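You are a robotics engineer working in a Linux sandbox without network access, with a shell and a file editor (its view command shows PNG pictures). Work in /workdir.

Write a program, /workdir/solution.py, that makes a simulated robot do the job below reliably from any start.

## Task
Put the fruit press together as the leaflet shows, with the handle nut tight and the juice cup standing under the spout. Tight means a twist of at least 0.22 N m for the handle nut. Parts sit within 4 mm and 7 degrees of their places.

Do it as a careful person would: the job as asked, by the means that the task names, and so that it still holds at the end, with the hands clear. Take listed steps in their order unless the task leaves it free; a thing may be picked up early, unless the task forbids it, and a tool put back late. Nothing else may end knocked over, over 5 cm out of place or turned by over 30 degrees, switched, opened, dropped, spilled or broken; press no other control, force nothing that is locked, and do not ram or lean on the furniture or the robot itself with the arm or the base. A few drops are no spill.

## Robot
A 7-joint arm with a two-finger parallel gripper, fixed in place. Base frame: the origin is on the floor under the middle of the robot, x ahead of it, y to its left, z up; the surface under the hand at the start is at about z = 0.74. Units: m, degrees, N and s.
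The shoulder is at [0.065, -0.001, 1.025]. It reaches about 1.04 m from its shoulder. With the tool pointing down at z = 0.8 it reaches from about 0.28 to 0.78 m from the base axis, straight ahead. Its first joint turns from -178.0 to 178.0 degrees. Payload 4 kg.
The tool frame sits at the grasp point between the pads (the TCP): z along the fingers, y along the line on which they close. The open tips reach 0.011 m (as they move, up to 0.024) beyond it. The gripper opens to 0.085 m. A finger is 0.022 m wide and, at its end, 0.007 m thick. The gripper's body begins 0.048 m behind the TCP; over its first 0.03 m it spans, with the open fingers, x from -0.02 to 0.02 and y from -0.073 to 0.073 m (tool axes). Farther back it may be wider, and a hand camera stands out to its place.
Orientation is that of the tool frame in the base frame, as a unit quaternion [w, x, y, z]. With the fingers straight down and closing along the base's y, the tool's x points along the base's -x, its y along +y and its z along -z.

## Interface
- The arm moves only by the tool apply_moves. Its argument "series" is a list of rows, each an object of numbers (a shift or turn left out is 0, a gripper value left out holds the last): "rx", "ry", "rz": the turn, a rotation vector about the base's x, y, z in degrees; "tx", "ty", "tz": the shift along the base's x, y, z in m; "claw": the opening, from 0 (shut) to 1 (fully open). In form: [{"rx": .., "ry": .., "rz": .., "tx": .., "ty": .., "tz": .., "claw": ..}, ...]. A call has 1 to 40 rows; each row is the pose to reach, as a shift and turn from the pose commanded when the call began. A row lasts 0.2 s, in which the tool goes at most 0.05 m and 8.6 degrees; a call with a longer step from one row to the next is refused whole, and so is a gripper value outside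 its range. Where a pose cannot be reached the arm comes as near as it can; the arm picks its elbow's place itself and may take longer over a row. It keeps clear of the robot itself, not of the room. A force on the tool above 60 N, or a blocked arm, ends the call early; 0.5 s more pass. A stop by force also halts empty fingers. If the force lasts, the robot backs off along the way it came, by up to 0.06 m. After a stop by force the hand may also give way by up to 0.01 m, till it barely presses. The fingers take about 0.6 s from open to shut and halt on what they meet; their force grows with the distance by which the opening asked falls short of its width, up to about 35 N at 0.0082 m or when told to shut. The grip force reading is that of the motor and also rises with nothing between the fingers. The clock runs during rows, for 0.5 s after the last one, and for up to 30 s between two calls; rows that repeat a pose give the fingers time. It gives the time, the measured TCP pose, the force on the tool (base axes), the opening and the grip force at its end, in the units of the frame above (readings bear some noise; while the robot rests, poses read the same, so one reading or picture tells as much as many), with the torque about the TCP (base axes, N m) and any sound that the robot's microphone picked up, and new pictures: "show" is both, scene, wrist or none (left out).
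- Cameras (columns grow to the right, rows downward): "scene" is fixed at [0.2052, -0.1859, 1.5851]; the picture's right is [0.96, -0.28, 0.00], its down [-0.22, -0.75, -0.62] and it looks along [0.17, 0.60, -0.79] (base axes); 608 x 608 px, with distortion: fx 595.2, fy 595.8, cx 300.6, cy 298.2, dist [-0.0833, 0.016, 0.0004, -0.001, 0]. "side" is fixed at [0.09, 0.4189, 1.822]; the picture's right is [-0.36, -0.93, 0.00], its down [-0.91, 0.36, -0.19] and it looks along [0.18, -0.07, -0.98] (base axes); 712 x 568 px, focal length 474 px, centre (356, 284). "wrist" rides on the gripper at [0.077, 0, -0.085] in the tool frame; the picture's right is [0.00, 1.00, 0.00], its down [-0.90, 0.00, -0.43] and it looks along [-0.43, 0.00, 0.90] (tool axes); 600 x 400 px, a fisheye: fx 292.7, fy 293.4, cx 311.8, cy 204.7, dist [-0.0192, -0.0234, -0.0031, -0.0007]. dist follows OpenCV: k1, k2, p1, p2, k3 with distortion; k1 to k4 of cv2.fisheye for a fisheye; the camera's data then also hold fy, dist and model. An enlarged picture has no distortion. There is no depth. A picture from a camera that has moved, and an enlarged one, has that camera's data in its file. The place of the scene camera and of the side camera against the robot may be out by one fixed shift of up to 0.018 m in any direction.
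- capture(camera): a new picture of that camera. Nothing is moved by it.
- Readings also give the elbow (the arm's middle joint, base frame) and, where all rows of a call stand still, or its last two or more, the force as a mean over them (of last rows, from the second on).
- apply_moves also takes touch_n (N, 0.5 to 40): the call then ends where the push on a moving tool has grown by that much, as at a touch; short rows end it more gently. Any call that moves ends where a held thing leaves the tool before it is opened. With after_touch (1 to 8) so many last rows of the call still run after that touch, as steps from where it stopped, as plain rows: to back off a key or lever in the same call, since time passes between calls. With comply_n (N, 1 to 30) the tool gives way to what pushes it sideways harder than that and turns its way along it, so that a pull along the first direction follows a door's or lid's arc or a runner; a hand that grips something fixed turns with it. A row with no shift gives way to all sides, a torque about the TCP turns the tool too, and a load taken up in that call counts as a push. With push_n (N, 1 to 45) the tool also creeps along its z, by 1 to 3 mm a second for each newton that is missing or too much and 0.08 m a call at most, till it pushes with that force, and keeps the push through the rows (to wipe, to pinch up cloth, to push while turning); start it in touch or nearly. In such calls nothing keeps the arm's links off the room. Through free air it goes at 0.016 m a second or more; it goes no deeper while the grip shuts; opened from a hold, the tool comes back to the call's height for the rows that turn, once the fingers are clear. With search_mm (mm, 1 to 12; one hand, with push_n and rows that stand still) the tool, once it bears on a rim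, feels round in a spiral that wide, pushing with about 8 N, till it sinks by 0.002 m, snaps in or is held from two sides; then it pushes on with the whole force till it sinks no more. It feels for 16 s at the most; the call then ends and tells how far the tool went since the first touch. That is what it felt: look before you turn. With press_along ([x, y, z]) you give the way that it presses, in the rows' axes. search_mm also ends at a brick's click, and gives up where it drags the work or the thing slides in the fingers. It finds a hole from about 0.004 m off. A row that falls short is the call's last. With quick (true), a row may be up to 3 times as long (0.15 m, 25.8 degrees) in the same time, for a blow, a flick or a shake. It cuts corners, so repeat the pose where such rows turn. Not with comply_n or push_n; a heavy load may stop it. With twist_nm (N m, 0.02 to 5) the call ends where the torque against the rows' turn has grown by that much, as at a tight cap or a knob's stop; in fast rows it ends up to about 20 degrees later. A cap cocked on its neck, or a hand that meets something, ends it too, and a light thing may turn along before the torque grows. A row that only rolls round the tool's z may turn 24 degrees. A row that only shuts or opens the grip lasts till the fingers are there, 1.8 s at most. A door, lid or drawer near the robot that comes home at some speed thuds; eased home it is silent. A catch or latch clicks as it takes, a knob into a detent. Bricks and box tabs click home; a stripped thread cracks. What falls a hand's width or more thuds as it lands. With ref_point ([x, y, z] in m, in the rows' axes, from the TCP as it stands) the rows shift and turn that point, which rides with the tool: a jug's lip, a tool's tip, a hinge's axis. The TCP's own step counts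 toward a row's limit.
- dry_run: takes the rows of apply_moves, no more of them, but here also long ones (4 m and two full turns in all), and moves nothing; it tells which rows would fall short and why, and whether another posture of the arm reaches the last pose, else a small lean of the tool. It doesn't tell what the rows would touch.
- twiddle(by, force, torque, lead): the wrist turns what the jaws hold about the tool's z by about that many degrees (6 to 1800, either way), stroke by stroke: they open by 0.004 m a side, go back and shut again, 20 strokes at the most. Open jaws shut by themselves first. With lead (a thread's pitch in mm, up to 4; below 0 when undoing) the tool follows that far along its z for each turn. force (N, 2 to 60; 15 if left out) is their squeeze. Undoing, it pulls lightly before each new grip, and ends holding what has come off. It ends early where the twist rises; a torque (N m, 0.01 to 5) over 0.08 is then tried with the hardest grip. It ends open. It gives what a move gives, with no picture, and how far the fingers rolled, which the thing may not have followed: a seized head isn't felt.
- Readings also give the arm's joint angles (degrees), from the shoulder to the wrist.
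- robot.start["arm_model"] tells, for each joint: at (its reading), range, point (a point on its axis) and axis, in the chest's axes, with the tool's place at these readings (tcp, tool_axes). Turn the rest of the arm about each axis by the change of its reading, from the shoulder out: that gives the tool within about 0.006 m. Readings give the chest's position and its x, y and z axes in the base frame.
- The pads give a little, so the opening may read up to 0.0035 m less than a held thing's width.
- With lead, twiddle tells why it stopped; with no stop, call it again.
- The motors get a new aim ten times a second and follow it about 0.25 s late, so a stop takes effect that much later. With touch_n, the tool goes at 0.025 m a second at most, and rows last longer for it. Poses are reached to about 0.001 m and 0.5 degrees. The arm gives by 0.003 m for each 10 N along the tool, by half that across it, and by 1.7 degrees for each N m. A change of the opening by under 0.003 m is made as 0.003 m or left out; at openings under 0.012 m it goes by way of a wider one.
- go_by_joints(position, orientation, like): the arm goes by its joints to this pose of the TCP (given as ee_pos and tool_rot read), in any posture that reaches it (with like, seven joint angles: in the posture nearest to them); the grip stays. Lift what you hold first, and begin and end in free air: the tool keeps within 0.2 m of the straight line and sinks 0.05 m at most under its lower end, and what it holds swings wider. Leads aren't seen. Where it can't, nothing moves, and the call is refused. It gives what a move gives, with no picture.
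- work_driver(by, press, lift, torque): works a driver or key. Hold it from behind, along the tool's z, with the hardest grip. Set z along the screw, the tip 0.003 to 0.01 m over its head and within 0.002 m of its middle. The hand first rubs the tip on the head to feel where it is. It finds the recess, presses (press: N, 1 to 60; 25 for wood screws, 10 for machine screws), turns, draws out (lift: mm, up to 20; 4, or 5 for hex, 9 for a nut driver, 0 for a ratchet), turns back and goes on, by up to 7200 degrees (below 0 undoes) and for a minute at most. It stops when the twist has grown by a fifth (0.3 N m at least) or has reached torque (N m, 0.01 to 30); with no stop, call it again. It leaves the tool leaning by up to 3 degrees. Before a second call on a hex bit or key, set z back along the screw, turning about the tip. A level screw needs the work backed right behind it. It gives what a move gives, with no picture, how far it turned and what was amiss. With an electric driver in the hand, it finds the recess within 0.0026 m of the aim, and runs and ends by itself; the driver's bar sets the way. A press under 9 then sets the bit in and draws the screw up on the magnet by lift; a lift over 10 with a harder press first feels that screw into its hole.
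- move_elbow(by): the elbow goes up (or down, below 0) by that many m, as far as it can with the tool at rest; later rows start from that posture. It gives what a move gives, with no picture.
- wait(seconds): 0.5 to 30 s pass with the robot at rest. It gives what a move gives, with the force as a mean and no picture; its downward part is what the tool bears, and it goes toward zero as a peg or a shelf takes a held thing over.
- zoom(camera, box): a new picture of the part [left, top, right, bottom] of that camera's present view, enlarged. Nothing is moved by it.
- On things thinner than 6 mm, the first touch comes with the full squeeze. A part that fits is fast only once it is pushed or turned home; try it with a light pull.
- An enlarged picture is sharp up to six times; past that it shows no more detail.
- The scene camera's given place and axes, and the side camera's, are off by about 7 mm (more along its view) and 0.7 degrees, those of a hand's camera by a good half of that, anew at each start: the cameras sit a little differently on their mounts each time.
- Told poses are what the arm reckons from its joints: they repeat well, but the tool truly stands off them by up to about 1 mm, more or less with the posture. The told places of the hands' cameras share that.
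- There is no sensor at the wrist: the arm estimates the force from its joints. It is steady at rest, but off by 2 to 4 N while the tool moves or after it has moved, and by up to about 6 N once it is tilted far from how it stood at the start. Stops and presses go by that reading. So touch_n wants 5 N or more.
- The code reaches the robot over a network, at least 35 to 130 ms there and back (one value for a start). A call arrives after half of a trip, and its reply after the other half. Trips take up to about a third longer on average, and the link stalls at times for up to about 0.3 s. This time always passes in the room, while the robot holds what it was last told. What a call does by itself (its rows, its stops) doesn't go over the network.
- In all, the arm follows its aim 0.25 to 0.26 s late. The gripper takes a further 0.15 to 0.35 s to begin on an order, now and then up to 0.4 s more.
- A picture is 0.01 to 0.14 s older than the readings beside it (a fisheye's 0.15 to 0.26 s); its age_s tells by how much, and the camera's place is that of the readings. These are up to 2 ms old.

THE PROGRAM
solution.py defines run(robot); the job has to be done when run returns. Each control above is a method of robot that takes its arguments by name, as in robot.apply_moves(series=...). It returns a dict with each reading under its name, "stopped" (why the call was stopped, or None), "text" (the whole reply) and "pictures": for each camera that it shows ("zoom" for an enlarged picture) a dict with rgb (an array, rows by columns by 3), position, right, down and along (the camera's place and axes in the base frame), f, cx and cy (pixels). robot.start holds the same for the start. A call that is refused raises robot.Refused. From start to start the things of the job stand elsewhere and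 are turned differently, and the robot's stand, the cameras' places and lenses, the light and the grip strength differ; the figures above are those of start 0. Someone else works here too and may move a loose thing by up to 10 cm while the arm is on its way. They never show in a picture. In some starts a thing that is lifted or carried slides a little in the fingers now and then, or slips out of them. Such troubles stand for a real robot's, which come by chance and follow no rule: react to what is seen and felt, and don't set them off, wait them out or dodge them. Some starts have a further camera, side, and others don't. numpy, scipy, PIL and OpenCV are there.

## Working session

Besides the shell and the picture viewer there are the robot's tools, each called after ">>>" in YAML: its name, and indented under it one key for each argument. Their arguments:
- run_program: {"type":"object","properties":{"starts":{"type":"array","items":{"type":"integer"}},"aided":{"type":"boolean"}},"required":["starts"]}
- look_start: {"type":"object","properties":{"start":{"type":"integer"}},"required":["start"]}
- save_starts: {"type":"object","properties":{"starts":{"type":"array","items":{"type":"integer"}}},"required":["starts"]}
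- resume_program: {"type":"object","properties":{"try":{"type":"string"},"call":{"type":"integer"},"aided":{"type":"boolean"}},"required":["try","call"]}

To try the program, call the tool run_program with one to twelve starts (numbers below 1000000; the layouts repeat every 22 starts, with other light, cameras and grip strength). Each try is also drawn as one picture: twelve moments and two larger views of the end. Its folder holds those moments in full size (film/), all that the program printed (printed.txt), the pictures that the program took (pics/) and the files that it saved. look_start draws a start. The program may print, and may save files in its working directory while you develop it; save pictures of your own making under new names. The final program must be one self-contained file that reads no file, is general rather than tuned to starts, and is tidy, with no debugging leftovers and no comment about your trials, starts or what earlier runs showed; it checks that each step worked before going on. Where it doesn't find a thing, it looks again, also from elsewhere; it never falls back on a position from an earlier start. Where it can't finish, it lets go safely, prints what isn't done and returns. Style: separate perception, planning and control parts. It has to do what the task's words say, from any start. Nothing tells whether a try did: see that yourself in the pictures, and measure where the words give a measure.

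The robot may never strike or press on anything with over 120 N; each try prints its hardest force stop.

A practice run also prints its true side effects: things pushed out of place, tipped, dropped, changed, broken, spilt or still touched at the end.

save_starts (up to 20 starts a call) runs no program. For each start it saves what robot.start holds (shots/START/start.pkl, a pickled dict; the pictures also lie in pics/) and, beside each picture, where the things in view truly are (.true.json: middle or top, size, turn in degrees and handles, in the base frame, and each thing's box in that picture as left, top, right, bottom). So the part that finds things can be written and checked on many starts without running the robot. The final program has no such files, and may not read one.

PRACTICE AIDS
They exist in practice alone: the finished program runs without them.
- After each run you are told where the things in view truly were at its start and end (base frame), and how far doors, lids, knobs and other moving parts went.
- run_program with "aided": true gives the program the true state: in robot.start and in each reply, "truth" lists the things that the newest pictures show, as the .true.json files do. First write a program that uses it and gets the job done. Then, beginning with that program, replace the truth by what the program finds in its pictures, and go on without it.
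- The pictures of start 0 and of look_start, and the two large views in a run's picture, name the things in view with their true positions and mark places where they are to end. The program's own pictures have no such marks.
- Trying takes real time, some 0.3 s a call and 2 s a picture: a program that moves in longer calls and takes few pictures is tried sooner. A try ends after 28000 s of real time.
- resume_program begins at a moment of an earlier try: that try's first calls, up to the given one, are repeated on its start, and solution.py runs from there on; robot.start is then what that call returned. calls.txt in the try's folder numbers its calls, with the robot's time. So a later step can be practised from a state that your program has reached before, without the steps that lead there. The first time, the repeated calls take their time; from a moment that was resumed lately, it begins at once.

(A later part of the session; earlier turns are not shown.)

```bash
cd /workdir; cat src/e_reach.py src/f_plan.py src/g_arm.py
```

```text
# ======================================================================================
# Planning: where the arm can go
# ======================================================================================

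class Reach:
    """The arm with its elbow straight up, the posture in which all the work is done."""

    def __init__(self, start):
        model = start["arm_model"]
        chest = frame(np.array(start["chest axes"]).T, start["chest position"])
        joints, tcp = moved(chest, np.array(model["point"])), moved(chest, np.array(model["tcp"]))
        self.shoulder = np.r_[joints[0, :2], joints[1, 2]]
        self.upper, self.fore, self.hand = np.linalg.norm(np.diff([*joints[1::2], tcp], axis=0), axis=1)
        self.limits = np.array(model["range"])
        self.longest = self.upper + self.fore - 14 * MM

    def azimuth(self, point):
        return bearing(point - self.shoulder)

    def radius(self, point):
        return np.linalg.norm((point - self.shoulder)[:2])

    def point(self, azimuth, radius, z):
        return np.r_[(self.shoulder + radius * compass(azimuth))[:2], z]

    def wrist(self, tool):
        return tool[:3, 3] - self.hand * tool[:3, 2]

    def posture(self, tool):
        """The seven joint angles, with the elbow stretched out if the pose is too far."""
        arm = self.wrist(tool) - self.shoulder
        bend = np.arccos(np.clip((arm @ arm - self.upper ** 2 - self.fore ** 2) / (2 * self.upper * self.fore), -1, 1))
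        slack = np.arctan2(self.fore * np.sin(bend), self.upper + self.fore * np.cos(bend))
        lift, bend = angle_between(arm, UP) - np.degrees(slack), np.degrees(bend)
        hand = inverse(turn("z", bearing(arm)) @ turn("y", lift + bend)) @ tool
        return np.array([bearing(arm), lift, 0.0, bend, -bearing(hand[:2, 2]), angle_between(hand[:3, 2], UP),
                         wrapped(180.0 - bearing([-hand[2, 0], hand[2, 1]]))])

    def strain(self, tool):
        """About 0 for an easy pose, about 1 for one near the arm's limits, infinite beyond them."""
        angles = self.posture(tool)
        spare = self.longest - np.linalg.norm(self.wrist(tool) - self.shoulder)
        if spare < 0 or min((angles - self.limits[:, 0]).min(), (self.limits[:, 1] - angles).min()) < 6.0:
            return np.inf
        if max(abs(angles[4]) + 60.0, abs(angles[6])) > 150.0:
            return np.inf
        return max(1 - spare / (30 * MM), 0.0) ** 2 + (angles[6] / 150.0) ** 4

    def within(self, tool):
        """The pose drawn in toward the robot, at the same height, as far as the arm needs."""
        arm = self.wrist(tool) - self.shoulder
        excess = np.linalg.norm(arm[:2]) - np.sqrt(max(self.longest ** 2 - arm[2] ** 2, 0.01))
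        return shift(*(-max(excess, 0.0) * compass(bearing(arm)))) @ tool

    def arc(self, start, goal):
        """Poses round the robot from start to goal; the camera side never turns to face the robot."""
        def polar(pose):
            azimuth = self.azimuth(pose[:3, 3])
            yaw = heading(pose)
            return np.r_[azimuth, self.radius(pose[:3, 3]), pose[2, 3], wrapped(yaw - azimuth),
                         (turn("z", -yaw) @ pose)[:3, 2]]

        def pose_at(values):
            rotation = turn("z", values[0] + values[3]) @ tilt_to(values[4:]) @ pointing_down(0.0, 0.0)
            return self.within(frame(rotation[:3, :3], self.point(*values[:3])))

        corners = [start, *map(pose_at, np.linspace(polar(start), polar(goal), 121)[1:-1]), goal]
        effort = np.cumsum([max(distance(a, b) / (35 * MM), np.linalg.norm(rotation_between(a, b)) / 7.0)
                            for a, b in zip(corners, corners[1:])])
        marks = np.searchsorted(effort, steps(0.0, effort[-1], 0.8)[1:-1])
        corners = [start, *(corners[mark + 1] for mark in marks), goal]
        return [pose for a, b in zip(corners, corners[1:]) for pose in straight(a, b, 45 * MM, 8.0)]


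SIGHT_LEAN = 13.0       # lean at which the middle of the field above the fingers lies straight below


def viewpoint(eye, point, azimuth, seat):
    """The tool pose that puts the wrist camera at the eye, looking at the point."""
    rotation = (tilt_to(point - eye) @ pointing_down(azimuth, SIGHT_LEAN))[:3, :3]
    return frame(rotation, eye - rotation @ seat[:3, 3])


# ======================================================================================
# Planning: the leaflet's steps, and how to hold each part for them
# ======================================================================================

@dataclass(eq=False)
class Step:
    shape: Shape
    seats: list             # where the part may end, in the anchor's frame
    entry: float            # how far above its seat it meets what guides it
    anchor: Shape = BASE    # the part of the press that the seats belong to; None for the table
    spin: bool = True       # whether it may end turned any way
    drop: float = 0.0       # how far it may slide down by itself where the hand can't follow
    slide: float = 0.0      # from how far in front of its seat it comes in sideways
    upright: bool = False   # whether the tool has to stand along the part's axis


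def leaflet_steps():
    def on_spindle(shape, level, **options):
        return Step(shape, [shift(z=level)], SPINDLE_TOP - level, **options)

    stack = PAN_FLOOR + np.cumsum([shape.height for shape in (DISC, PLATE, SPACER, SPACER, SPACER, WASHER)])
    slots = [turn("z", 360.0 / SLOT_COUNT * k) @ shift(x=SLOT_RADIUS) @ turn("z", 90.0) for k in range(SLOT_COUNT)]
    return [Step(RING, [shift(z=PAN_FLOOR)], PIN_TOP - PAN_FLOOR, spin=False),
            on_spindle(DISC, PAN_FLOOR, drop=45 * MM),
            *(Step(STAVE, [slot], RING.height, RING, spin=False) for slot in slots),
            Step(HOOP, [shift(z=STAVE.height - HOOP_SKIRT)], HOOP_SKIRT, RING),
            on_spindle(PLATE, stack[0], drop=25 * MM),
            *(on_spindle(SPACER, level, drop=15 * MM) for level in stack[1:4]),
            on_spindle(WASHER, stack[4], drop=8 * MM),
            on_spindle(NUT, stack[5], upright=True),
            Step(CUP, [shift(*CUP_MARK)], 0.0, slide=22 * MM)]


@dataclass(eq=False)
class Hold:
    pose: np.ndarray        # the tool in the part's frame
    width: float
    depth: float            # how far the pads reach down over the part
    lean: float
    cost: float
    kind: tuple             # the same for holds that differ only by a turn of a round part


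def pinches(shape, width, lows, azimuths=range(0, 360, 15), offset=0.0):
    """Holds on two upright faces of a part. The tips come down to the lows; all measures in mm.

    The tool leans about the line on which the fingers close, so that the pads lie flat. Each hold
    has the middle of the pads' overlap with the part on the line that they squeeze.
    """
    pad = np.stack(np.meshgrid(steps(-11, 11, 1), 0, steps(-37, 0, 1)), -1).reshape(-1, 3) * MM
    pad[:, 2] += tip_reach(width * MM)
    holds = []
    for lean, low in product((0, 10, 20, 27, 35, 45, -15, -25, -33), lows):
        points = moved(pointing_down(0.0, lean), pad)
        lift = low * MM - points[:, 2].min()
        touching = points[points[:, 2] + lift <= shape.height]
        cost = (lean / 35) ** 2 + (lean < 0) * 0.3 + 120 / len(touching)
        for side in {offset, -offset}:
            pose = shift(-touching[:, 0].mean(), side * MM, lift) @ pointing_down(0.0, lean)
            holds += [Hold(turn("z", azimuth) @ pose, width * MM, shape.height - low * MM, lean, cost,
                           (lean, low, side, shape.period and azimuth)) for azimuth in azimuths]
    return holds


@lru_cache(maxsize=None)
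def holds_for(shape):
    return pinches(shape, **{
        RING: dict(width=21.6, lows=[2], offset=52.9),
        HOOP: dict(width=16.3, lows=[3, 6], offset=54.55),
        DISC: dict(width=28, lows=[7.5, 11]),
        PLATE: dict(width=34, lows=[14.5, 18, 21]),
        STAVE: dict(width=10, lows=[48, 54, 60], azimuths=[0, 180]),
        SPACER: dict(width=47, lows=[2.5, 6, 9]),
        WASHER: dict(width=42, lows=[1.3]),
        NUT: dict(width=30.4, lows=[6, 19.5], azimuths=[-30, -15, 0, 15, 30, 150, 165, 180, 195, 210]),
        CUP: dict(width=52, lows=[20, 28]),
    }[shape])


@dataclass
class Plan:
    step: Step
    hold: Hold
    seat: np.ndarray        # in the anchor's frame, turned the way that the part will end
    drop: float
    cost: float


PICK_ROOM, RELEASE_ROOM = 14 * MM, 8 * MM       # by so much the jaws stand wider than the part


@lru_cache(maxsize=None)
def hand_arrays(gap_mm):
    boxes = hand_boxes(gap_mm)
    return (np.array([inverse(b.pose) for b in boxes]), np.array([b.half for b in boxes]),
            np.array([b.corners for b in boxes]))


def crowding(tool, gap, cloud, table):
    """0 if every box of the hand has room, more as they come near something, infinite if one hits it."""
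    inverses, halves, corners = hand_arrays(round(gap / MM))
    room = moved(tool, corners)[..., 2].min(1) - table + 2 * MM
    points = moved(inverse(tool), cloud)
    points = points[((points > corners.min((0, 1)) - 0.01) & (points < corners.max((0, 1)) + 0.01)).all(1)]
    if len(points):
        outside = np.abs(points @ inverses[:, :3, :3].transpose(0, 2, 1) + inverses[:, None, :3, 3]) - halves[:, None]
        room = np.minimum(room, np.sqrt((outside.clip(min=0.0) ** 2).sum(2).min(1)))
    wanted = np.where(np.arange(len(room)) < 2, 4 * MM, 8 * MM)
    return np.inf if room.min() <= 0.0 else float((np.maximum(1 - room / wanted, 0.0) ** 2).sum())


class Planner:
    def __init__(self, world, reach):
        self.world, self.reach = world, reach
        self.ceiling = world.table + SPINDLE_TOP + 30 * MM      # above this nothing stands near the press
        self.area = None

    def mark_area(self):
        """Between the robot and the parts there is surely no wall."""
        points = [self.reach.shoulder, self.world.base.centre] + [item.centre for item in self.world.loose]
        self.area = cv2.convexHull(np.array(points)[:, :2].astype(np.float32))

    def awkwardness(self, tool):
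        outside = -cv2.pointPolygonTest(self.area, tuple(map(float, self.reach.wrist(tool)[:2])), True)
        return self.reach.strain(tool) + max(outside / 0.06, 0.0) ** 2

    def anchor_pose(self, step):
        return self.world.anchor(step.anchor).pose if step.anchor else np.eye(4)

    def lowest(self, tool, load):
        """The height of the lowest point of the hand and of its load, given as points in the tool frame."""
        return moved(tool, np.vstack([*hand_arrays(20)[2], *hand_arrays(85)[2], *load]))[:, 2].min()

    def aloft(self, tool, load=()):
        """The pose lifted to where it passes over everything."""
        return self.reach.within(raised(tool, max(self.ceiling - self.lowest(tool, load), 0.0)))

    def standoff(self, tool, load=()):
        """The pose drawn back along the fingers to that height, where the camera has the place in view."""
        back = max((self.ceiling - self.lowest(tool, load)) / -tool[2, 2], 0.07)
        return self.reach.within(tool @ shift(x=-20 * MM if len(load) else 0.0, z=-back))

    def placing(self, step, hold, cloud=None, limit=np.inf):
        """The best way to put down a part that is held so, or None if there is none under the cost limit."""
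        if step.upright and (angle_between(hold.pose[:3, 2], -UP) > 4.0 or hold.depth > NUT_FREE_TOP + 2 * MM):
            return None
        anchor, best = self.anchor_pose(step), None
        yaws = np.arange(0.0, 360.0, 18.0) - heading(hold.pose) if step.spin else (0.0, 180.0)
        options = []
        for seat in (seat @ turn("z", yaw) for seat in step.seats for yaw in yaws):
            tool = anchor @ seat @ hold.pose
            options.append((self.awkwardness(tool) + self.reach.strain(raised(tool, step.entry + 0.015)), seat))
        for base_cost, seat in sorted(options, key=lambda option: option[0]):
            tool = anchor @ seat @ hold.pose
            for drop in np.arange(0.0, step.drop + 1e-6, 4 * MM):
                cost = base_cost + drop / (8 * MM)
                if cost >= limit:
                    break
                points = self.world.cloud(tool[:3, 3]) if cloud is None else cloud
                for gap in (hold.width, hold.width + RELEASE_ROOM):
                    cost += crowding(raised(tool, drop), gap, points, self.world.table) / 2 if cost < limit else 0.0
                if cost < limit:
                    best, limit = Plan(step, hold, seat, drop, cost), cost
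        return best

    def transfer(self, item, step, present):
        """The best way to take the part from where it lies to the step's seat, or None."""
        world, options = self.world, []
        for hold in holds_for(item.shape):
            tool = item.pose @ hold.pose
            if angle_between(tool[:3, 2], -UP) < 52.0:
                again = sum(np.linalg.norm(rotation_between(tool, miss)) < 35.0 for miss in item.missed)
                swing = np.linalg.norm(rotation_between(present, tool)) / 360.0
                options.append((hold.cost + self.awkwardness(tool) + 3.0 * again + swing, hold))
        around, itself = world.cloud(item.centre, without=item), moved(item.pose, item.shape.cloud)
        at_seat = world.cloud((self.anchor_pose(step) @ step.seats[0])[:3, 3], without=item) if step.anchor else None
        best, limit, placings = None, np.inf, {}
        for cost, hold in sorted(options, key=lambda option: option[0]):
            if cost >= limit:
                break
            if hold.kind not in placings:
                placings[hold.kind] = self.placing(step, hold, at_seat, limit - cost)
            placing = placings[hold.kind]
            if placing is None or cost + placing.cost >= limit:
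                continue
            tool = item.pose @ hold.pose
            cost += placing.cost + crowding(tool, hold.width + PICK_ROOM, np.vstack([around, itself]), world.table)
            if cost < limit and np.isfinite(crowding(tool, hold.width, around, world.table)):
                seat = placing.seat @ turn("z", heading(placing.hold.pose) - heading(hold.pose))
                best, limit = Plan(step, hold, seat, placing.drop, cost), cost
        return best

    def parking(self, shape):
        """A step that sets a part down where another one has lain, to take it anew from there."""
        spots = [item for item in self.world.vacated if tilt(item.pose) < 2.0 and item.shape is not STAVE]
        seats = [levelled(item.pose, item.pose[2, 3]) for item in spots
                 if np.linalg.norm(self.world.cloud(item.centre) - item.centre, axis=1).min(initial=1.0) > 0.065
                 and self.reach.strain(shift(*item.centre) @ pointing_down(self.reach.azimuth(item.centre), 0)) < 0.1]
        return Step(shape, seats, 10 * MM, anchor=None)


# ======================================================================================
# Control: the arm, the gripper and the cameras
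# ======================================================================================

class Arm:
    """The robot's controls in terms of tool poses."""

    def __init__(self, robot):
        self.robot, self.reach = robot, Reach(robot.start)
        self.take(robot.start)
        self.lens = robot.start["pictures"].get("wrist") or robot.capture(camera="wrist")["pictures"]["wrist"]
        self.seat = inverse(self.tool) @ camera_pose(self.lens)     # the camera on the hand, as told
        self.mount = np.eye(4)                                      # what it is off by

    def take(self, reading):
        w, x, y, z = reading["tool_rot"]
        self.tool = frame(Rotation.from_quat([x, y, z, w]).as_matrix(), reading["ee_pos"])
        self.gap, self.joints = reading["finger_gap"], np.array(reading["joint angles"])
        self.reading = reading
        return reading["stopped"] if "stopped" in reading else None

    def follow(self, poses, gap=None, **options):
        """Take the tool through the poses, one row each. Returns why it stopped early, if it did."""
        origin, poses = self.tool, list(poses)
        while poses:
            rows = []
            while poses and len(rows) < 40 and np.linalg.norm(rotation_between(origin, poses[0])) < 160.0:
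                pose = poses.pop(0)
                values = np.r_[pose[:3, 3] - origin[:3, 3], rotation_between(origin, pose)]
                rows.append(dict(zip(("tx", "ty", "tz", "rx", "ry", "rz"), map(float, values))))
            if gap is not None:
                rows[0]["claw"] = float(np.clip(gap / OPEN_GAP, 0.0, 1.0))
            stopped = self.take(self.robot.apply_moves(series=rows, **options))
            if stopped:
                return stopped
            origin = pose
        return None

    def set_gap(self, gap):
        return self.follow([self.tool] * 2, gap)

    def unfold(self, tool):
        """Go to the pose by the joints, into the posture with the elbow up. False if that is refused."""
        x, y, z, w = map(float, Rotation.from_matrix(tool[:3, :3]).as_quat())
        try:
            self.take(self.robot.go_by_joints(position=tool[:3, 3].tolist(), orientation=[w, x, y, z],
                                              like=self.reach.posture(tool).tolist()))
        except self.robot.Refused:
            return False
        self.take(self.robot.wait(seconds=0.5))
        return True

    def wrist_pixels(self, points):
        """Where the points lie in the wrist camera's fisheye picture."""
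        local = moved(inverse(self.tool @ self.seat @ self.mount), points)
        angle = np.arctan2(np.linalg.norm(local[:, :2], axis=1), local[:, 2]).clip(max=1.2)
        angle = angle * np.polyval([*self.lens["dist"][::-1], 1.0], angle ** 2)
        return unit(local[:, :2]) * angle[:, None] * self.lens["f"] + [self.lens["cx"], self.lens["cy"]]

    def look(self, points, border=8 * MM):
        """An enlarged wrist picture of the points and their surroundings."""
        points = np.atleast_2d(points)
        size = np.array(self.lens["rgb"].shape[1::-1])
        pixels = self.wrist_pixels(points).clip(0, size)
        border = border / np.linalg.norm(points.mean(0) - moved(self.tool, self.seat[:3, 3])) * self.lens["f"]
        half = int(np.clip(np.ptp(pixels, axis=0).max() / 2 + border, 50, 170))
        middle = ((pixels.min(0) + pixels.max(0)) / 2).clip(half, size - half).astype(int)
        box = [*(middle - half).tolist(), *(middle + half).tolist()]
        picture = self.robot.zoom(camera="wrist", box=box)["pictures"]["zoom"]
        self.tool = camera_pose(picture) @ inverse(self.seat)       # finer than the rounded reading
        return View(picture, self.mount, self.tool, self.gap)

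    def fixed_views(self):
        """Undistorted pictures from the cameras that stand in the room."""
        for name, picture in self.robot.start["pictures"].items():
            if name != "wrist":
                box = [0, 0, *picture["rgb"].shape[1::-1]]
                yield View(self.robot.zoom(camera=name, box=box)["pictures"]["zoom"])
```

```bash
cd /workdir; cat src/h_task.py src/z_debug.py
```

```text
# ======================================================================================
# Control: the job
# ======================================================================================

class Setback(Exception):
    """This attempt at a step has failed; another may work."""


class Unfinished(Exception):
    """The job can't be finished."""


# Places to look at, as (metres farther out, degrees to the left) from the press, seen from the robot.
NEAR_TILES = [(-0.05, -24), (-0.03, -46), (0.18, -30), (0.22, -3), (0.22, 20), (0.15, 38), (-0.02, 27)]
MORE_TILES = [(0.05, 50), (0.33, 30), (0.1, 12), (-0.14, 5), (0.08, -15), (0.32, -18), (0.1, -44), (-0.14, -40)]

TOUCH = 8.0             # N
ATTEMPTS = 6


class Assembler:
    def __init__(self, robot):
        self.arm = Arm(robot)
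        self.reach = self.arm.reach
        self.world = self.planner = None
        self.held = None        # the plan for the part in the hand

    # ---- moving

    def move(self, poses, gap=None, rest=False):
        """Go through free air."""
        stopped = self.arm.follow(poses + poses[-1:] * 3 * rest, gap)
        self.check_grip()
        if stopped:
            raise Setback(f"the arm {stopped}")

    def check_grip(self):
        if self.held and self.arm.gap < self.held.hold.width - 6 * MM:
            name, self.held = self.held.step.shape.name, None
            raise Setback(f"the {name} slipped out of the hand")

    @property
    def load(self):
        return [moved(inverse(self.held.hold.pose), self.held.step.shape.hull)] if self.held else []

    def rise(self):
        """Go straight up, gently at first, till the hand and its load pass over everything."""
        top = self.planner.aloft(self.arm.tool, self.load)
        if top[2, 3] > self.arm.tool[2, 3] + 3 * MM:
            clear = self.reach.within(raised(self.arm.tool, min(top[2, 3] - self.arm.tool[2, 3], 24 * MM)))
            self.move(straight(self.arm.tool, clear, 6 * MM) + straight(clear, top, 30 * MM))

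    def travel(self, goal, gap=None):
        """Go over everything to a pose that is high enough itself, and come to rest there."""
        self.rise()
        if not self.held and abs(self.arm.joints[2]) > 45.0:
            self.arm.unfold(self.arm.tool)
        self.move(self.reach.arc(self.arm.tool, goal), gap, rest=True)

    def feel(self, *legs):
        """Go along (pose, stride) legs, ending at the first touch. Returns whether there was one."""
        poses = [self.arm.tool]
        for goal, stride in legs:
            poses += straight(poses[-1], goal, stride)
        touched = self.arm.follow(poses[1:], touch_n=TOUCH)
        self.check_grip()
        return bool(touched)

    # ---- looking

    def view_from(self, eye, point, yaw=0.0):
        return self.reach.within(viewpoint(eye, point, self.reach.azimuth(eye) + yaw, self.arm.seat))

    def go_to_view(self, goal):
        """Change between view poses before anything is known about the table."""
        if abs(self.arm.joints[2]) < 30.0 and abs(self.arm.joints[6]) < 140.0 or not self.arm.unfold(goal):
            self.move(self.reach.arc(self.arm.tool, goal), OPEN_GAP, rest=True)

    def pan_guesses(self):
        """Places where the press may stand: from the room's cameras, then from a sweep with the hand's."""
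        yield from (red_pan(view, TABLE_GUESS) for view in self.arm.fixed_views())
        ahead = self.reach.azimuth(self.arm.tool[:3, 3])
        for aside in (0.0, 35.0, 70.0, -35.0):
            point = self.reach.point(ahead + aside, 0.55, TABLE_GUESS)
            self.go_to_view(self.view_from(self.reach.point(ahead + aside, 0.45, TABLE_GUESS + 0.48), point))
            yield red_pan(self.arm.look(point, 0.25), TABLE_GUESS)

    def calibrate_at(self, pan):
        """View the press from four sides. That gives both its pose and the wrist camera's true seat."""
        views, fits = [], []
        for yaw, side, slant in ((0, 180, 15), (100, -90, 20), (0, 0, 10), (-100, 90, 20)):
            way = np.cos(np.radians(slant)) * UP + np.sin(np.radians(slant)) * compass(self.reach.azimuth(pan) + side)
            goal = self.view_from(pan + 0.36 * way, pan, yaw)
            if views:
                self.move(self.reach.arc(self.arm.tool, goal), rest=True)
            else:
                self.go_to_view(goal)
            views.append(self.arm.look(pan, 0.15 if fits else 0.18))
            fits.append(spot_base(views[-1], TABLE_GUESS))
            if fits[-1].support < CONVINCING:
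                return None, fits[-1]
            pan = fits[-1].pose[:3, 3] + PAN_FLOOR * UP
        return calibrate(views, [fit.pose for fit in fits])

    def find_press(self):
        for pan in self.pan_guesses():
            for _ in range(2 if pan is not None else 0):
                mount, fit = self.calibrate_at(pan)
                if mount is None:
                    break
                if fit.support > CONVINCING:
                    self.arm.mount, self.world = mount, World(fit.pose)
                    self.planner = Planner(self.world, self.reach)
                    return
        raise Unfinished("the press base wasn't found")

    def look_at_tile(self, outward, leftward):
        centre, table = self.world.base.centre, self.world.table
        azimuth, radius = self.reach.azimuth(centre), self.reach.radius(centre)
        point = self.reach.point(azimuth + leftward, radius + outward, table)
        toward_middle = self.reach.point(azimuth, radius - 0.08, table) - point
        eye = point + toward_middle * max(0.15, 1 - 0.3 / np.linalg.norm(toward_middle)) + 0.46 * UP
        self.travel(self.view_from(eye, point), OPEN_GAP)
        return self.arm.look(point, 0.19)

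    def take_in(self, view, shapes):
        blockers = [solid for item in [self.world.base] + self.world.mounted for solid in item.solids]
        self.world.merge(detect(view, shapes, self.world.table + 0.75 * MAT_THICKNESS, blockers))

    def survey(self):
        """Look over the table for the parts, the rack and the leaflet."""
        world, views = self.world, []
        for tile in NEAR_TILES:
            views.append(self.look_at_tile(*tile))
            self.take_in(views[-1], KIT)
        azimuth, radius = self.reach.azimuth(world.base.centre), self.reach.radius(world.base.centre)
        leaflet = find_leaflet(views, shift(*self.reach.point(azimuth, radius + 0.2, world.table)) @ turn("z", azimuth))
        world.fixtures = [RACK.at(item.pose) for item in world.loose if item.shape is STAVE] + [leaflet] * bool(leaflet)
        self.planner.mark_area()

    def search(self, shape):
        """Look all over the table until a part of this kind shows."""
        for tile in NEAR_TILES + MORE_TILES:
            self.take_in(self.look_at_tile(*tile), self.world.lacking())
            if any(item.shape is shape for item in self.world.loose):
                return
        raise Unfinished(f"no {shape.name} was found")

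    def refit(self, item, views, scatter):
        """Bring a loose part's pose up to date. False if the last view doesn't show it there."""
        blockers = self.world.blockers(item.centre, without=item)
        fit = locate(item.shape, item.pose, views, scatter, blockers)
        if assess(item.shape, fit.pose, views[-1:], blockers).support < CONVINCING:
            return False
        item.pose, item.quality = fit.pose, 1.0
        if tilt(fit.pose) < 2.0:
            item.pose = shift(*item.centre) @ turn("z", bearing(fit.pose[:3, 0])) @ shift(z=-item.shape.height / 2)
        return True

    def held_solids(self):
        if not self.held:
            return []
        return [solid.at(self.arm.tool @ inverse(self.held.hold.pose)) for solid in self.held.step.shape.solids]

    def refit_press(self, shape, views):
        """Bring the press's pose up to date by one of its parts. False if that isn't where it was."""
        self.world.level_press()
        anchor = self.world.anchor(shape)
        blockers = self.world.blockers(anchor.centre, without=anchor) + self.held_solids()
        fit = locate(shape, anchor.pose, views, spread(1.5, 0.5, 0.1, 0.7), blockers, tries=2)
        last = assess(shape, fit.pose, views[-1:], blockers)
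        if last.support < 0.8 * CONVINCING and last.seen > 40:
            return False
        self.world.move_press(anchor, fit.pose)
        return True

    def find_moved_press(self):
        world = self.world
        for outward, leftward in ((0.0, 0.0), (0.05, 15.0), (0.05, -15.0)):
            view = self.look_at_tile(outward, leftward)
            mounted = [solid.at(inverse(world.base.pose)) for item in world.mounted for solid in item.solids]
            fit = spot_base(view, world.table, mounted)
            if fit.support > CONVINCING:
                world.move_press(world.base, levelled(fit.pose, world.table))
                return
        raise Unfinished("the press is lost from sight")

    def refit_held(self, view):
        """Measure how the part sits in the fingers. False if the view doesn't show it there."""
        shape, hold = self.held.step.shape, self.held.hold
        for scatter in (spread(1.2, 1.2, 2.5, 1.5), spread(4, 5, 9, 4)):
            fit = locate(shape, view.tool @ inverse(hold.pose), [view], scatter)
            if fit.support > CONVINCING:
                self.held.hold = replace(hold, pose=inverse(fit.pose) @ view.tool)
                return True
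        return False

    # ---- picking up

    def choose(self, step):
        """A loose part for the step, with a plan for it."""
        if not any(item.shape is step.shape for item in self.world.loose):
            self.search(step.shape)
        items = [item for item in self.world.loose if item.shape is step.shape]
        items.sort(key=lambda item: (len(item.missed), np.linalg.norm(item.centre - self.world.base.centre)))
        for goal in (step, self.planner.parking(step.shape)):
            for item in items:
                plan = self.planner.transfer(item, goal, self.arm.tool)
                if plan:
                    return item, plan
        raise Unfinished(f"the hand can't get at the {step.shape.name}")

    def approach(self, step):
        """Bring the open hand to just above a part, and follow the part if it has been moved."""
        arm, planner = self.arm, self.planner
        for _ in range(ATTEMPTS):
            item, plan = self.choose(step)
            self.travel(planner.standoff(item.pose @ plan.hold.pose), plan.hold.width + PICK_ROOM)
            views = [arm.look(item.hull, 20 * MM)]
            if self.refit(item, views, spread(3, 2.5, 0.7 if item.shape is STAVE else 5, 4)):
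                plan = planner.transfer(item, plan.step, arm.tool)
                if plan is None:
                    continue
                grip = item.pose @ plan.hold.pose
                if np.linalg.norm(rotation_between(arm.tool, grip)) > 10.0:
                    self.travel(planner.standoff(grip), plan.hold.width + PICK_ROOM)
                hover = grip @ shift(z=-(plan.hold.depth + 12 * MM) / -grip[2, 2])
                self.move(straight(arm.tool, hover, 25 * MM), rest=True)
                views.append(arm.look(item.hull))
                if self.refit(item, views, spread(1.5, 1.5, 0.7 if item.shape is STAVE else 2, 2)):
                    return item, plan
                self.move(straight(arm.tool, planner.standoff(grip)), rest=True)
            self.world.lose(item)
            self.take_in(arm.look(item.centre, 0.14), [item.shape])
        raise Setback(f"the {step.shape.name} isn't where it was seen")

    def pick(self, step):
        item, plan = self.approach(step)
        arm, hold = self.arm, plan.hold
        grip = item.pose @ hold.pose
        item.missed.append(grip)
        above = grip @ shift(z=-(hold.depth + 4 * MM) / -grip[2, 2])
        if self.feel((above, 5 * MM), (grip @ shift(z=-4 * MM), 4 * MM), (grip, 2 * MM)):
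            if distance(arm.tool, grip) > 0.4 * hold.depth:
                raise Setback(f"the fingers met something on the way down to the {item.shape.name}")
            self.move([arm.tool @ shift(z=-1.5 * MM)])
        arm.set_gap(0.0)
        if not -5 * MM < arm.gap - hold.width < 3 * MM:
            arm.set_gap(hold.width + PICK_ROOM)
            raise Setback(f"the fingers didn't close on the {item.shape.name}")
        pose = inverse(item.pose) @ arm.tool
        pose = pose @ shift(y=(inverse(pose) @ hold.pose)[1, 3])        # the jaws centre the part
        self.held = replace(plan, hold=replace(hold, pose=pose))
        self.world.loose.remove(item)
        self.world.vacated.append(item)

    # ---- putting down

    def seat_pose(self):
        return self.planner.anchor_pose(self.held.step) @ self.held.seat

    def tool_over_seat(self, height=0.0):
        """The tool pose that has the held part this high above its seat."""
        return raised(self.seat_pose(), height) @ self.held.hold.pose

    def hover_height(self):
        return self.held.step.entry + 9 * MM

    def look_at_seat(self, earlier=()):
        """Measure the held part and the press in one picture. None if the press isn't where it was."""
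        step = self.held.step
        points = [moved(self.arm.tool, self.load[0])]
        if step.anchor:
            points.append(moved(self.world.anchor(step.anchor).pose, step.anchor.edges[0][::5, :3]))
        view = self.arm.look(np.vstack(points), 4 * MM)
        if not self.refit_held(view) and not self.refit_held(self.arm.look(points[0], 15 * MM)):
            raise Setback(f"it isn't clear how the {step.shape.name} sits in the hand")
        return view if not step.anchor or self.refit_press(step.anchor, [*earlier, view]) else None

    def line_up(self):
        """Bring the held part to just above where it goes in."""
        step = self.held.step
        for _ in range(4):
            self.travel(self.planner.standoff(self.tool_over_seat(), self.load))
            planned = self.tool_over_seat()
            view = self.look_at_seat()
            if view is None:
                self.find_moved_press()
            now = self.tool_over_seat()
            if distance(planned, now) > 3 * MM or np.linalg.norm(rotation_between(planned, now)) > 3.0:
                self.held = self.planner.placing(step, self.held.hold) or self.held
            if view is None or np.linalg.norm(rotation_between(self.arm.tool, self.tool_over_seat())) > 20.0:
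                continue
            hover = self.outside(self.tool_over_seat(self.hover_height()))
            above = raised(hover, max(self.arm.tool[2, 3] - hover[2, 3] - 15 * MM, 0.0))
            self.move(straight(self.arm.tool, self.reach.within(above), 20 * MM)
                      + straight(self.reach.within(above), hover, 20 * MM), rest=True)
            if self.look_at_seat([view]):
                return
        raise Setback(f"the {step.shape.name} couldn't be lined up")

    def outside(self, tool):
        """The pose moved out in front of the press by as much as the step's part slides in."""
        return shift(*(-self.held.step.slide * self.planner.anchor_pose(self.held.step)[:3, 1])) @ tool

    def height_over_seat(self):
        return self.arm.tool[2, 3] - self.tool_over_seat()[2, 3]

    def lower(self):
        """Take the part down into its seat. False if it is held up on the way."""
        step, drop = self.held.step, self.held.drop
        if step.slide:
            self.feel((self.outside(self.tool_over_seat(4 * MM)), 3 * MM),
                      (self.outside(self.tool_over_seat(-3 * MM)), 1.5 * MM))
            skim = self.height_over_seat() + 1.5 * MM
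            if skim > 5 * MM or self.feel((self.outside(self.tool_over_seat(skim)), 2 * MM),
                                          (self.tool_over_seat(skim), 3 * MM)):
                return False
            self.feel((self.tool_over_seat(skim - 2.5 * MM), 1.5 * MM))
            return True
        end = drop if drop else -2 * MM
        legs = [(step.entry + 4 * MM, 3 * MM), (step.entry - 5 * MM, 1.5 * MM), (end + 5 * MM, 5 * MM)]
        legs = [leg for leg in legs if leg[0] > end + 4 * MM] + [(end, 1.5 * MM)]
        self.move([self.tool_over_seat(self.hover_height())])
        self.feel(*((self.tool_over_seat(height), stride) for height, stride in legs))
        return self.height_over_seat() < drop + 2.5 * MM

    def let_go(self):
        plan, self.held = self.held, None
        self.arm.set_gap(plan.hold.width + RELEASE_ROOM)

    def screw_down(self):
        self.move([self.tool_over_seat(self.hover_height())])
        entry = self.held.step.entry
        self.feel((self.tool_over_seat(entry + 3 * MM), 3 * MM), (self.tool_over_seat(entry - 8 * MM), 1.5 * MM))
        print("nut at", self.height_over_seat(), entry)
        for _ in range(3):
            self.arm.take(self.arm.robot.twiddle(by=1080, force=20, torque=0.35, lead=THREAD_PITCH / MM))
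            print(self.arm.reading["text"], self.height_over_seat())
            if self.height_over_seat() < 2 * MM:
                break
        return True

    def place(self):
        """Put the held part in its seat and see that it sits there. False if it was only set aside."""
        step = self.held.step
        for _ in range(3):
            self.line_up()
            if self.screw_down() if step.upright else self.lower():
                break
            print(f"The {step.shape.name} was held up {self.height_over_seat() / MM:.0f} mm above its seat.")
        else:
            raise Setback(f"the {step.shape.name} doesn't go in")
        item, tool = Item(step.shape, self.seat_pose()), self.arm.tool
        self.let_go()
        if not step.anchor:
            self.world.loose.append(item)
            return False
        self.travel(self.planner.standoff(tool))
        self.confirm(item, step)
        return True

    def confirm(self, item, step):
        """Count the part as mounted if a picture shows it in its seat."""
        world, seat = self.world, inverse(self.planner.anchor_pose(step)) @ item.pose
        view = self.arm.look(np.vstack([item.hull, world.anchor(step.anchor).centre]), 25 * MM)
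        item.pose = self.planner.anchor_pose(step) @ seat
        if step.shape is NUT:
            item.pose = best_yaw(NUT, item.pose, view)[0]
        fit = locate(item.shape, item.pose, [view], spread(1, 1, 1.5, 1.5), world.blockers(item.centre))
        found = Item(item.shape, fit.pose)
        offset = found.centre - item.centre
        if fit.support > 0.8 * CONVINCING and np.linalg.norm(offset * [1, 1, 0.6]) < 3 * MM and tilt(fit.pose) < 6.0:
            world.mounted.append(item)
            return
        if fit.support > CONVINCING:
            world.loose.append(found)
        raise Setback(f"the {item.shape.name} doesn't sit in its place")

    # ---- the job

    def carry_out(self, step):
        for _ in range(ATTEMPTS):
            try:
                if not self.held:
                    self.pick(step)
                if self.place():
                    return
            except Setback as setback:
                print(f"Trying again: {setback}.")
        raise Unfinished(f"the {step.shape.name} couldn't be put in its place")

    def assemble(self):
        self.find_press()
        self.survey()
        for step in leaflet_steps():
            self.carry_out(step)
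        self.rise()


def run(robot):
    assembler = Assembler(robot)
    try:
        assembler.assemble()
        print("The press is assembled.")
    except (Unfinished, Setback, robot.Refused) as reason:
        print(f"Not finished: {reason}.")


# ---------------- development only ----------------
import pickle as _pickle, os as _os, sys as _sys, traceback as _tb
RESUME = None
_log = open('log.txt', 'w') if __name__ != 'S' else None
_state = dict(a=None, n=0, views={})
def _p(*a):
    A = _state['a']; t = A.arm.reading['time_s'] if A else 0
    print(f"[{t:.0f}|c{_state.get('calls',0)}]", *a, file=_log, flush=True)
def _d(T): return f"[{T[0,3]*1000:.1f} {T[1,3]*1000:.1f} {T[2,3]*1000:.1f}] y{bearing(T[:3,0]):.1f} t{tilt(T):.1f}"
def _draw(view, shape, pose, blockers, label):
    rec = _state['views'].get(id(view))
    if rec is None or rec[0] is not view:
        _state['n'] += 1
        im = (np.clip(cv2.cvtColor(view.lab, cv2.COLOR_Lab2BGR), 0, 1) * 255).astype('u1')
        rec = (view, im, f"v{_state['n']:03d}", []); _state['views'] = {id(view): rec}
    im = rec[1]
    m = match(shape, pose, view, blockers, 2.0); r = misfit(view, m, pose)
    allowed = max(1.0, 0.3 * MM / view.pixel_size(moved(pose, shape.pivot)))
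    for u, w, e in zip(view.project(moved(pose, m[0])), m[3], r):
        cv2.circle(im, (int(u[0] * 8), int(u[1] * 8)), 11, (0, 255, 255) if w > .4 and abs(e) < allowed else (255, 0, 255), -1, cv2.LINE_AA, 3)
    rec[3].append(label); cv2.putText(im, label, (5, 20 * len(rec[3])), 0, .6, (255, 255, 255), 2)
    _os.makedirs('fits', exist_ok=True); cv2.imwrite(f'fits/{rec[2]}.jpg', im)
    return rec[2]
_locate = locate
def locate(shape, guess, views, scatter, blockers=(), tries=3):
    fit = _locate(shape, guess, views, scatter, blockers, tries)
    who = _sys._getframe(1).f_code.co_name
    if who not in ('detect', '<listcomp>', 'spot_base'):
        last = assess(shape, fit.pose, views[-1:], blockers)
        name = _draw(views[-1], shape, fit.pose, blockers, f"{who} {shape.name} {last.support:.2f}")
        d = (moved(fit.pose, shape.pivot) - moved(guess, shape.pivot)) * 1000; r = rotation_between(guess, fit.pose)
        if who == 'refit_held': d = views[-1].tool[:3, :3].T @ d; r = views[-1].tool[:3, :3].T @ r
        _p(f"  {name} {who} {shape.name.split()[-1]} {_d(fit.pose)} s{fit.support:.2f}/{last.support:.2f} n{last.seen:.0f} d{np.round(d,1).tolist()} r{np.round(r,1).tolist()}")
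        _os.makedirs('cases', exist_ok=True)
        _pickle.dump(dict(shape=shape.name, guess=guess, scatter=scatter, fit=fit.pose, views=[(getattr(v,'pic',None), v.mount, v.tool, v.gap) for v in views],
                          blockers=[(type(b).__name__, {k:v for k,v in b.__dict__.items() if k!='corners'}) for b in blockers]), open(f'cases/{name}_{who}_{shape.name.split()[-1]}.pkl', 'wb'))
    return fit
_vinit = View.__init__
def _vi(self, picture, *a, **k):
    _vinit(self, picture, *a, **k); self.pic = {k: v for k, v in picture.items() if k != 'rgb'}; self.pic['jpg'] = cv2.imencode('.jpg', np.asarray(picture['rgb']), [1, 93])[1]
View.__init__ = _vi
class _Robot:
    def __init__(self, robot): self._r = robot
    def __getattr__(self, name):
        f = getattr(self._r, name)
        if name in ('start', 'Refused'): return f
        def call(**kw):
            r = f(**kw); _state['calls'] = _state.get('calls', 0) + 1
            if r.get('stopped') or 'out of reach' in r['text'] or 'sound' in r['text'] or 'heard' in r['text'] or name in ('twiddle', 'go_by_joints'):
                extra = [l for l in r['text'].split('\n') if not l.startswith(('time_s', 'ee_pos', 'tool_rot', 'elbow', 'joints allow', 'chest'))]
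                _p('  !', name, {k: v for k, v in kw.items() if k not in ('series', 'position', 'orientation', 'like')}, ' | '.join(extra)[:420])
            return r
        return call
def _wrap(name, before=None, after=None):
    f = getattr(Assembler, name)
    def g(self, *a, **k):
        if before: before(self, *a, **k)
        try: r = f(self, *a, **k)
        except (Setback, Unfinished) as e:
            if not getattr(e, 'told', 0): e.told = 1; _p('  X', name, e)
            raise
        if after: after(self, r, *a, **k)
        return r
    setattr(Assembler, name, g)
def _plan(p): return f"L{p.hold.lean} k{p.hold.kind} d{p.drop*1000:.0f} c{p.cost:.1f}{'' if p.step.anchor else ' PARK'}"
def _save(self, step):
    k = len(self.world.mounted); _p(f"STEP {k} {step.shape.name}")
    W = self.world; it = lambda L: [(i.shape.name, i.pose, i.quality) for i in L]
    _pickle.dump(dict(call=_state.get('calls', 0), mount=self.arm.mount, seat=self.arm.seat, lens=self.arm.lens, reach=self.reach.__dict__, table=W.table, base=W.base.pose, mounted=it(W.mounted), loose=it(W.loose), vacated=it(W.vacated),
                      fixtures=[(b.pose, b.half) for b in W.fixtures], area=self.planner.area), open(f'state{k}.pkl', 'wb'))
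_wrap('carry_out', before=_save)
_wrap('find_press', after=lambda s, r: _p('mount', np.round(s.arm.mount[:3, 3] * 1000, 1), 'base', _d(s.world.base.pose)))
_wrap('survey', after=lambda s, r: _p('survey', ' '.join(f'{i.shape.name.split()[-1]}{i.quality*100:.0f}' for i in s.world.loose), 'lacking', [x.name for x in s.world.lacking()], len(s.world.fixtures)))
_wrap('approach', after=lambda s, r, step: _p('  plan', _plan(r[1]), 'q', s.arm.joints.round().astype(int).tolist()))
_wrap('pick', after=lambda s, r, step: _p(f"  gripped gap {s.arm.gap*1000:.1f} force {s.arm.reading['gripper_force']} F{s.arm.reading['contact_force']}"))
_wrap('lower', before=lambda s: _p('  place', _plan(s.held), 'q', s.arm.joints.round().astype(int).tolist()), after=lambda s, r: _p(f"  lowered {r} h {s.height_over_seat()*1000:.1f} F{s.arm.reading['contact_force']}"))
for _n in ('place', 'line_up', 'search', 'find_moved_press', 'move'): _wrap(_n, before=(lambda s, *a, _n=_n, **k: _p('  >', _n)) if _n in ('search', 'find_moved_press') else None)
_init = Assembler.__init__
def _ai(self, robot):
    if RESUME:
        S = _pickle.load(open(RESUME, 'rb')); names = {k.name: k for k in KIT}
        self.arm = Arm.__new__(Arm); A = self.arm; A.robot = robot; A.reach = Reach.__new__(Reach); A.reach.__dict__.update(S['reach'])
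        A.take(robot.wait(seconds=0.5)); A.lens, A.seat, A.mount = S['lens'], S['seat'], S['mount']; self.reach = A.reach; self.held = None
        W = self.world = World(S['base']); W.table = S['table']
        for key in ('mounted', 'loose', 'vacated'): setattr(W, key, [Item(names[n], p, q) for n, p, q in S[key]])
        W.fixtures = [Box(*b) for b in S['fixtures']]; self.planner = Planner(W, self.reach); self.planner.area = S['area']
        self.find_press = self.survey = lambda: None
        _state['calls'] = S['call'] + 1
    else: _init(self, robot)
    _state['a'] = self
Assembler.__init__ = _ai
_steps = leaflet_steps
def leaflet_steps():
    A = _state['a']; return _steps()[len(A.world.mounted) if RESUME else 0:]
_run = run
def run(robot):
    try: _run(_Robot(robot))
    except Exception: _p(_tb.format_exc()); raise
    _p('END', len(_state['a'].world.mounted))
```

```bash
cd /workdir; ls runs runs/008_start3 work; nproc; free -g
```

```text
runs:
002_start0
003_start2
004_start2
005_start2
006_start2
007_start0
007_start10
007_start14
007_start17
007_start3
007_start7
008_start3

runs/008_start3:
calls.txt
cases
film
film.png
fits
log.txt
pics
printed.txt
solution.py
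state0.pkl
state1.pkl
state2.pkl

work:
__pycache__
base.pkl
base2.pkl
case.py
det0.pkl
det10.pkl
det14.pkl
det17.pkl
det3.pkl
det7.pkl
dev.py
joined.py
lib0.py
ls_log.py
m.png
m1.png
m1.py
m2.png
m2.py
m3.png
m3.py
m4.py
m5.py
m6.py
meas.py
mont.py
show.py
t1.py
t2.py
t3.py
t4.py
tab.py
w0.pkl
w10.pkl
w14.pkl
w17.pkl
w3.pkl
w7.pkl
x_survey.py
2
               total        used        free      shared  buff/cache   available
Mem:               3           0           3           0           0           3
Swap:              0           0           0
```

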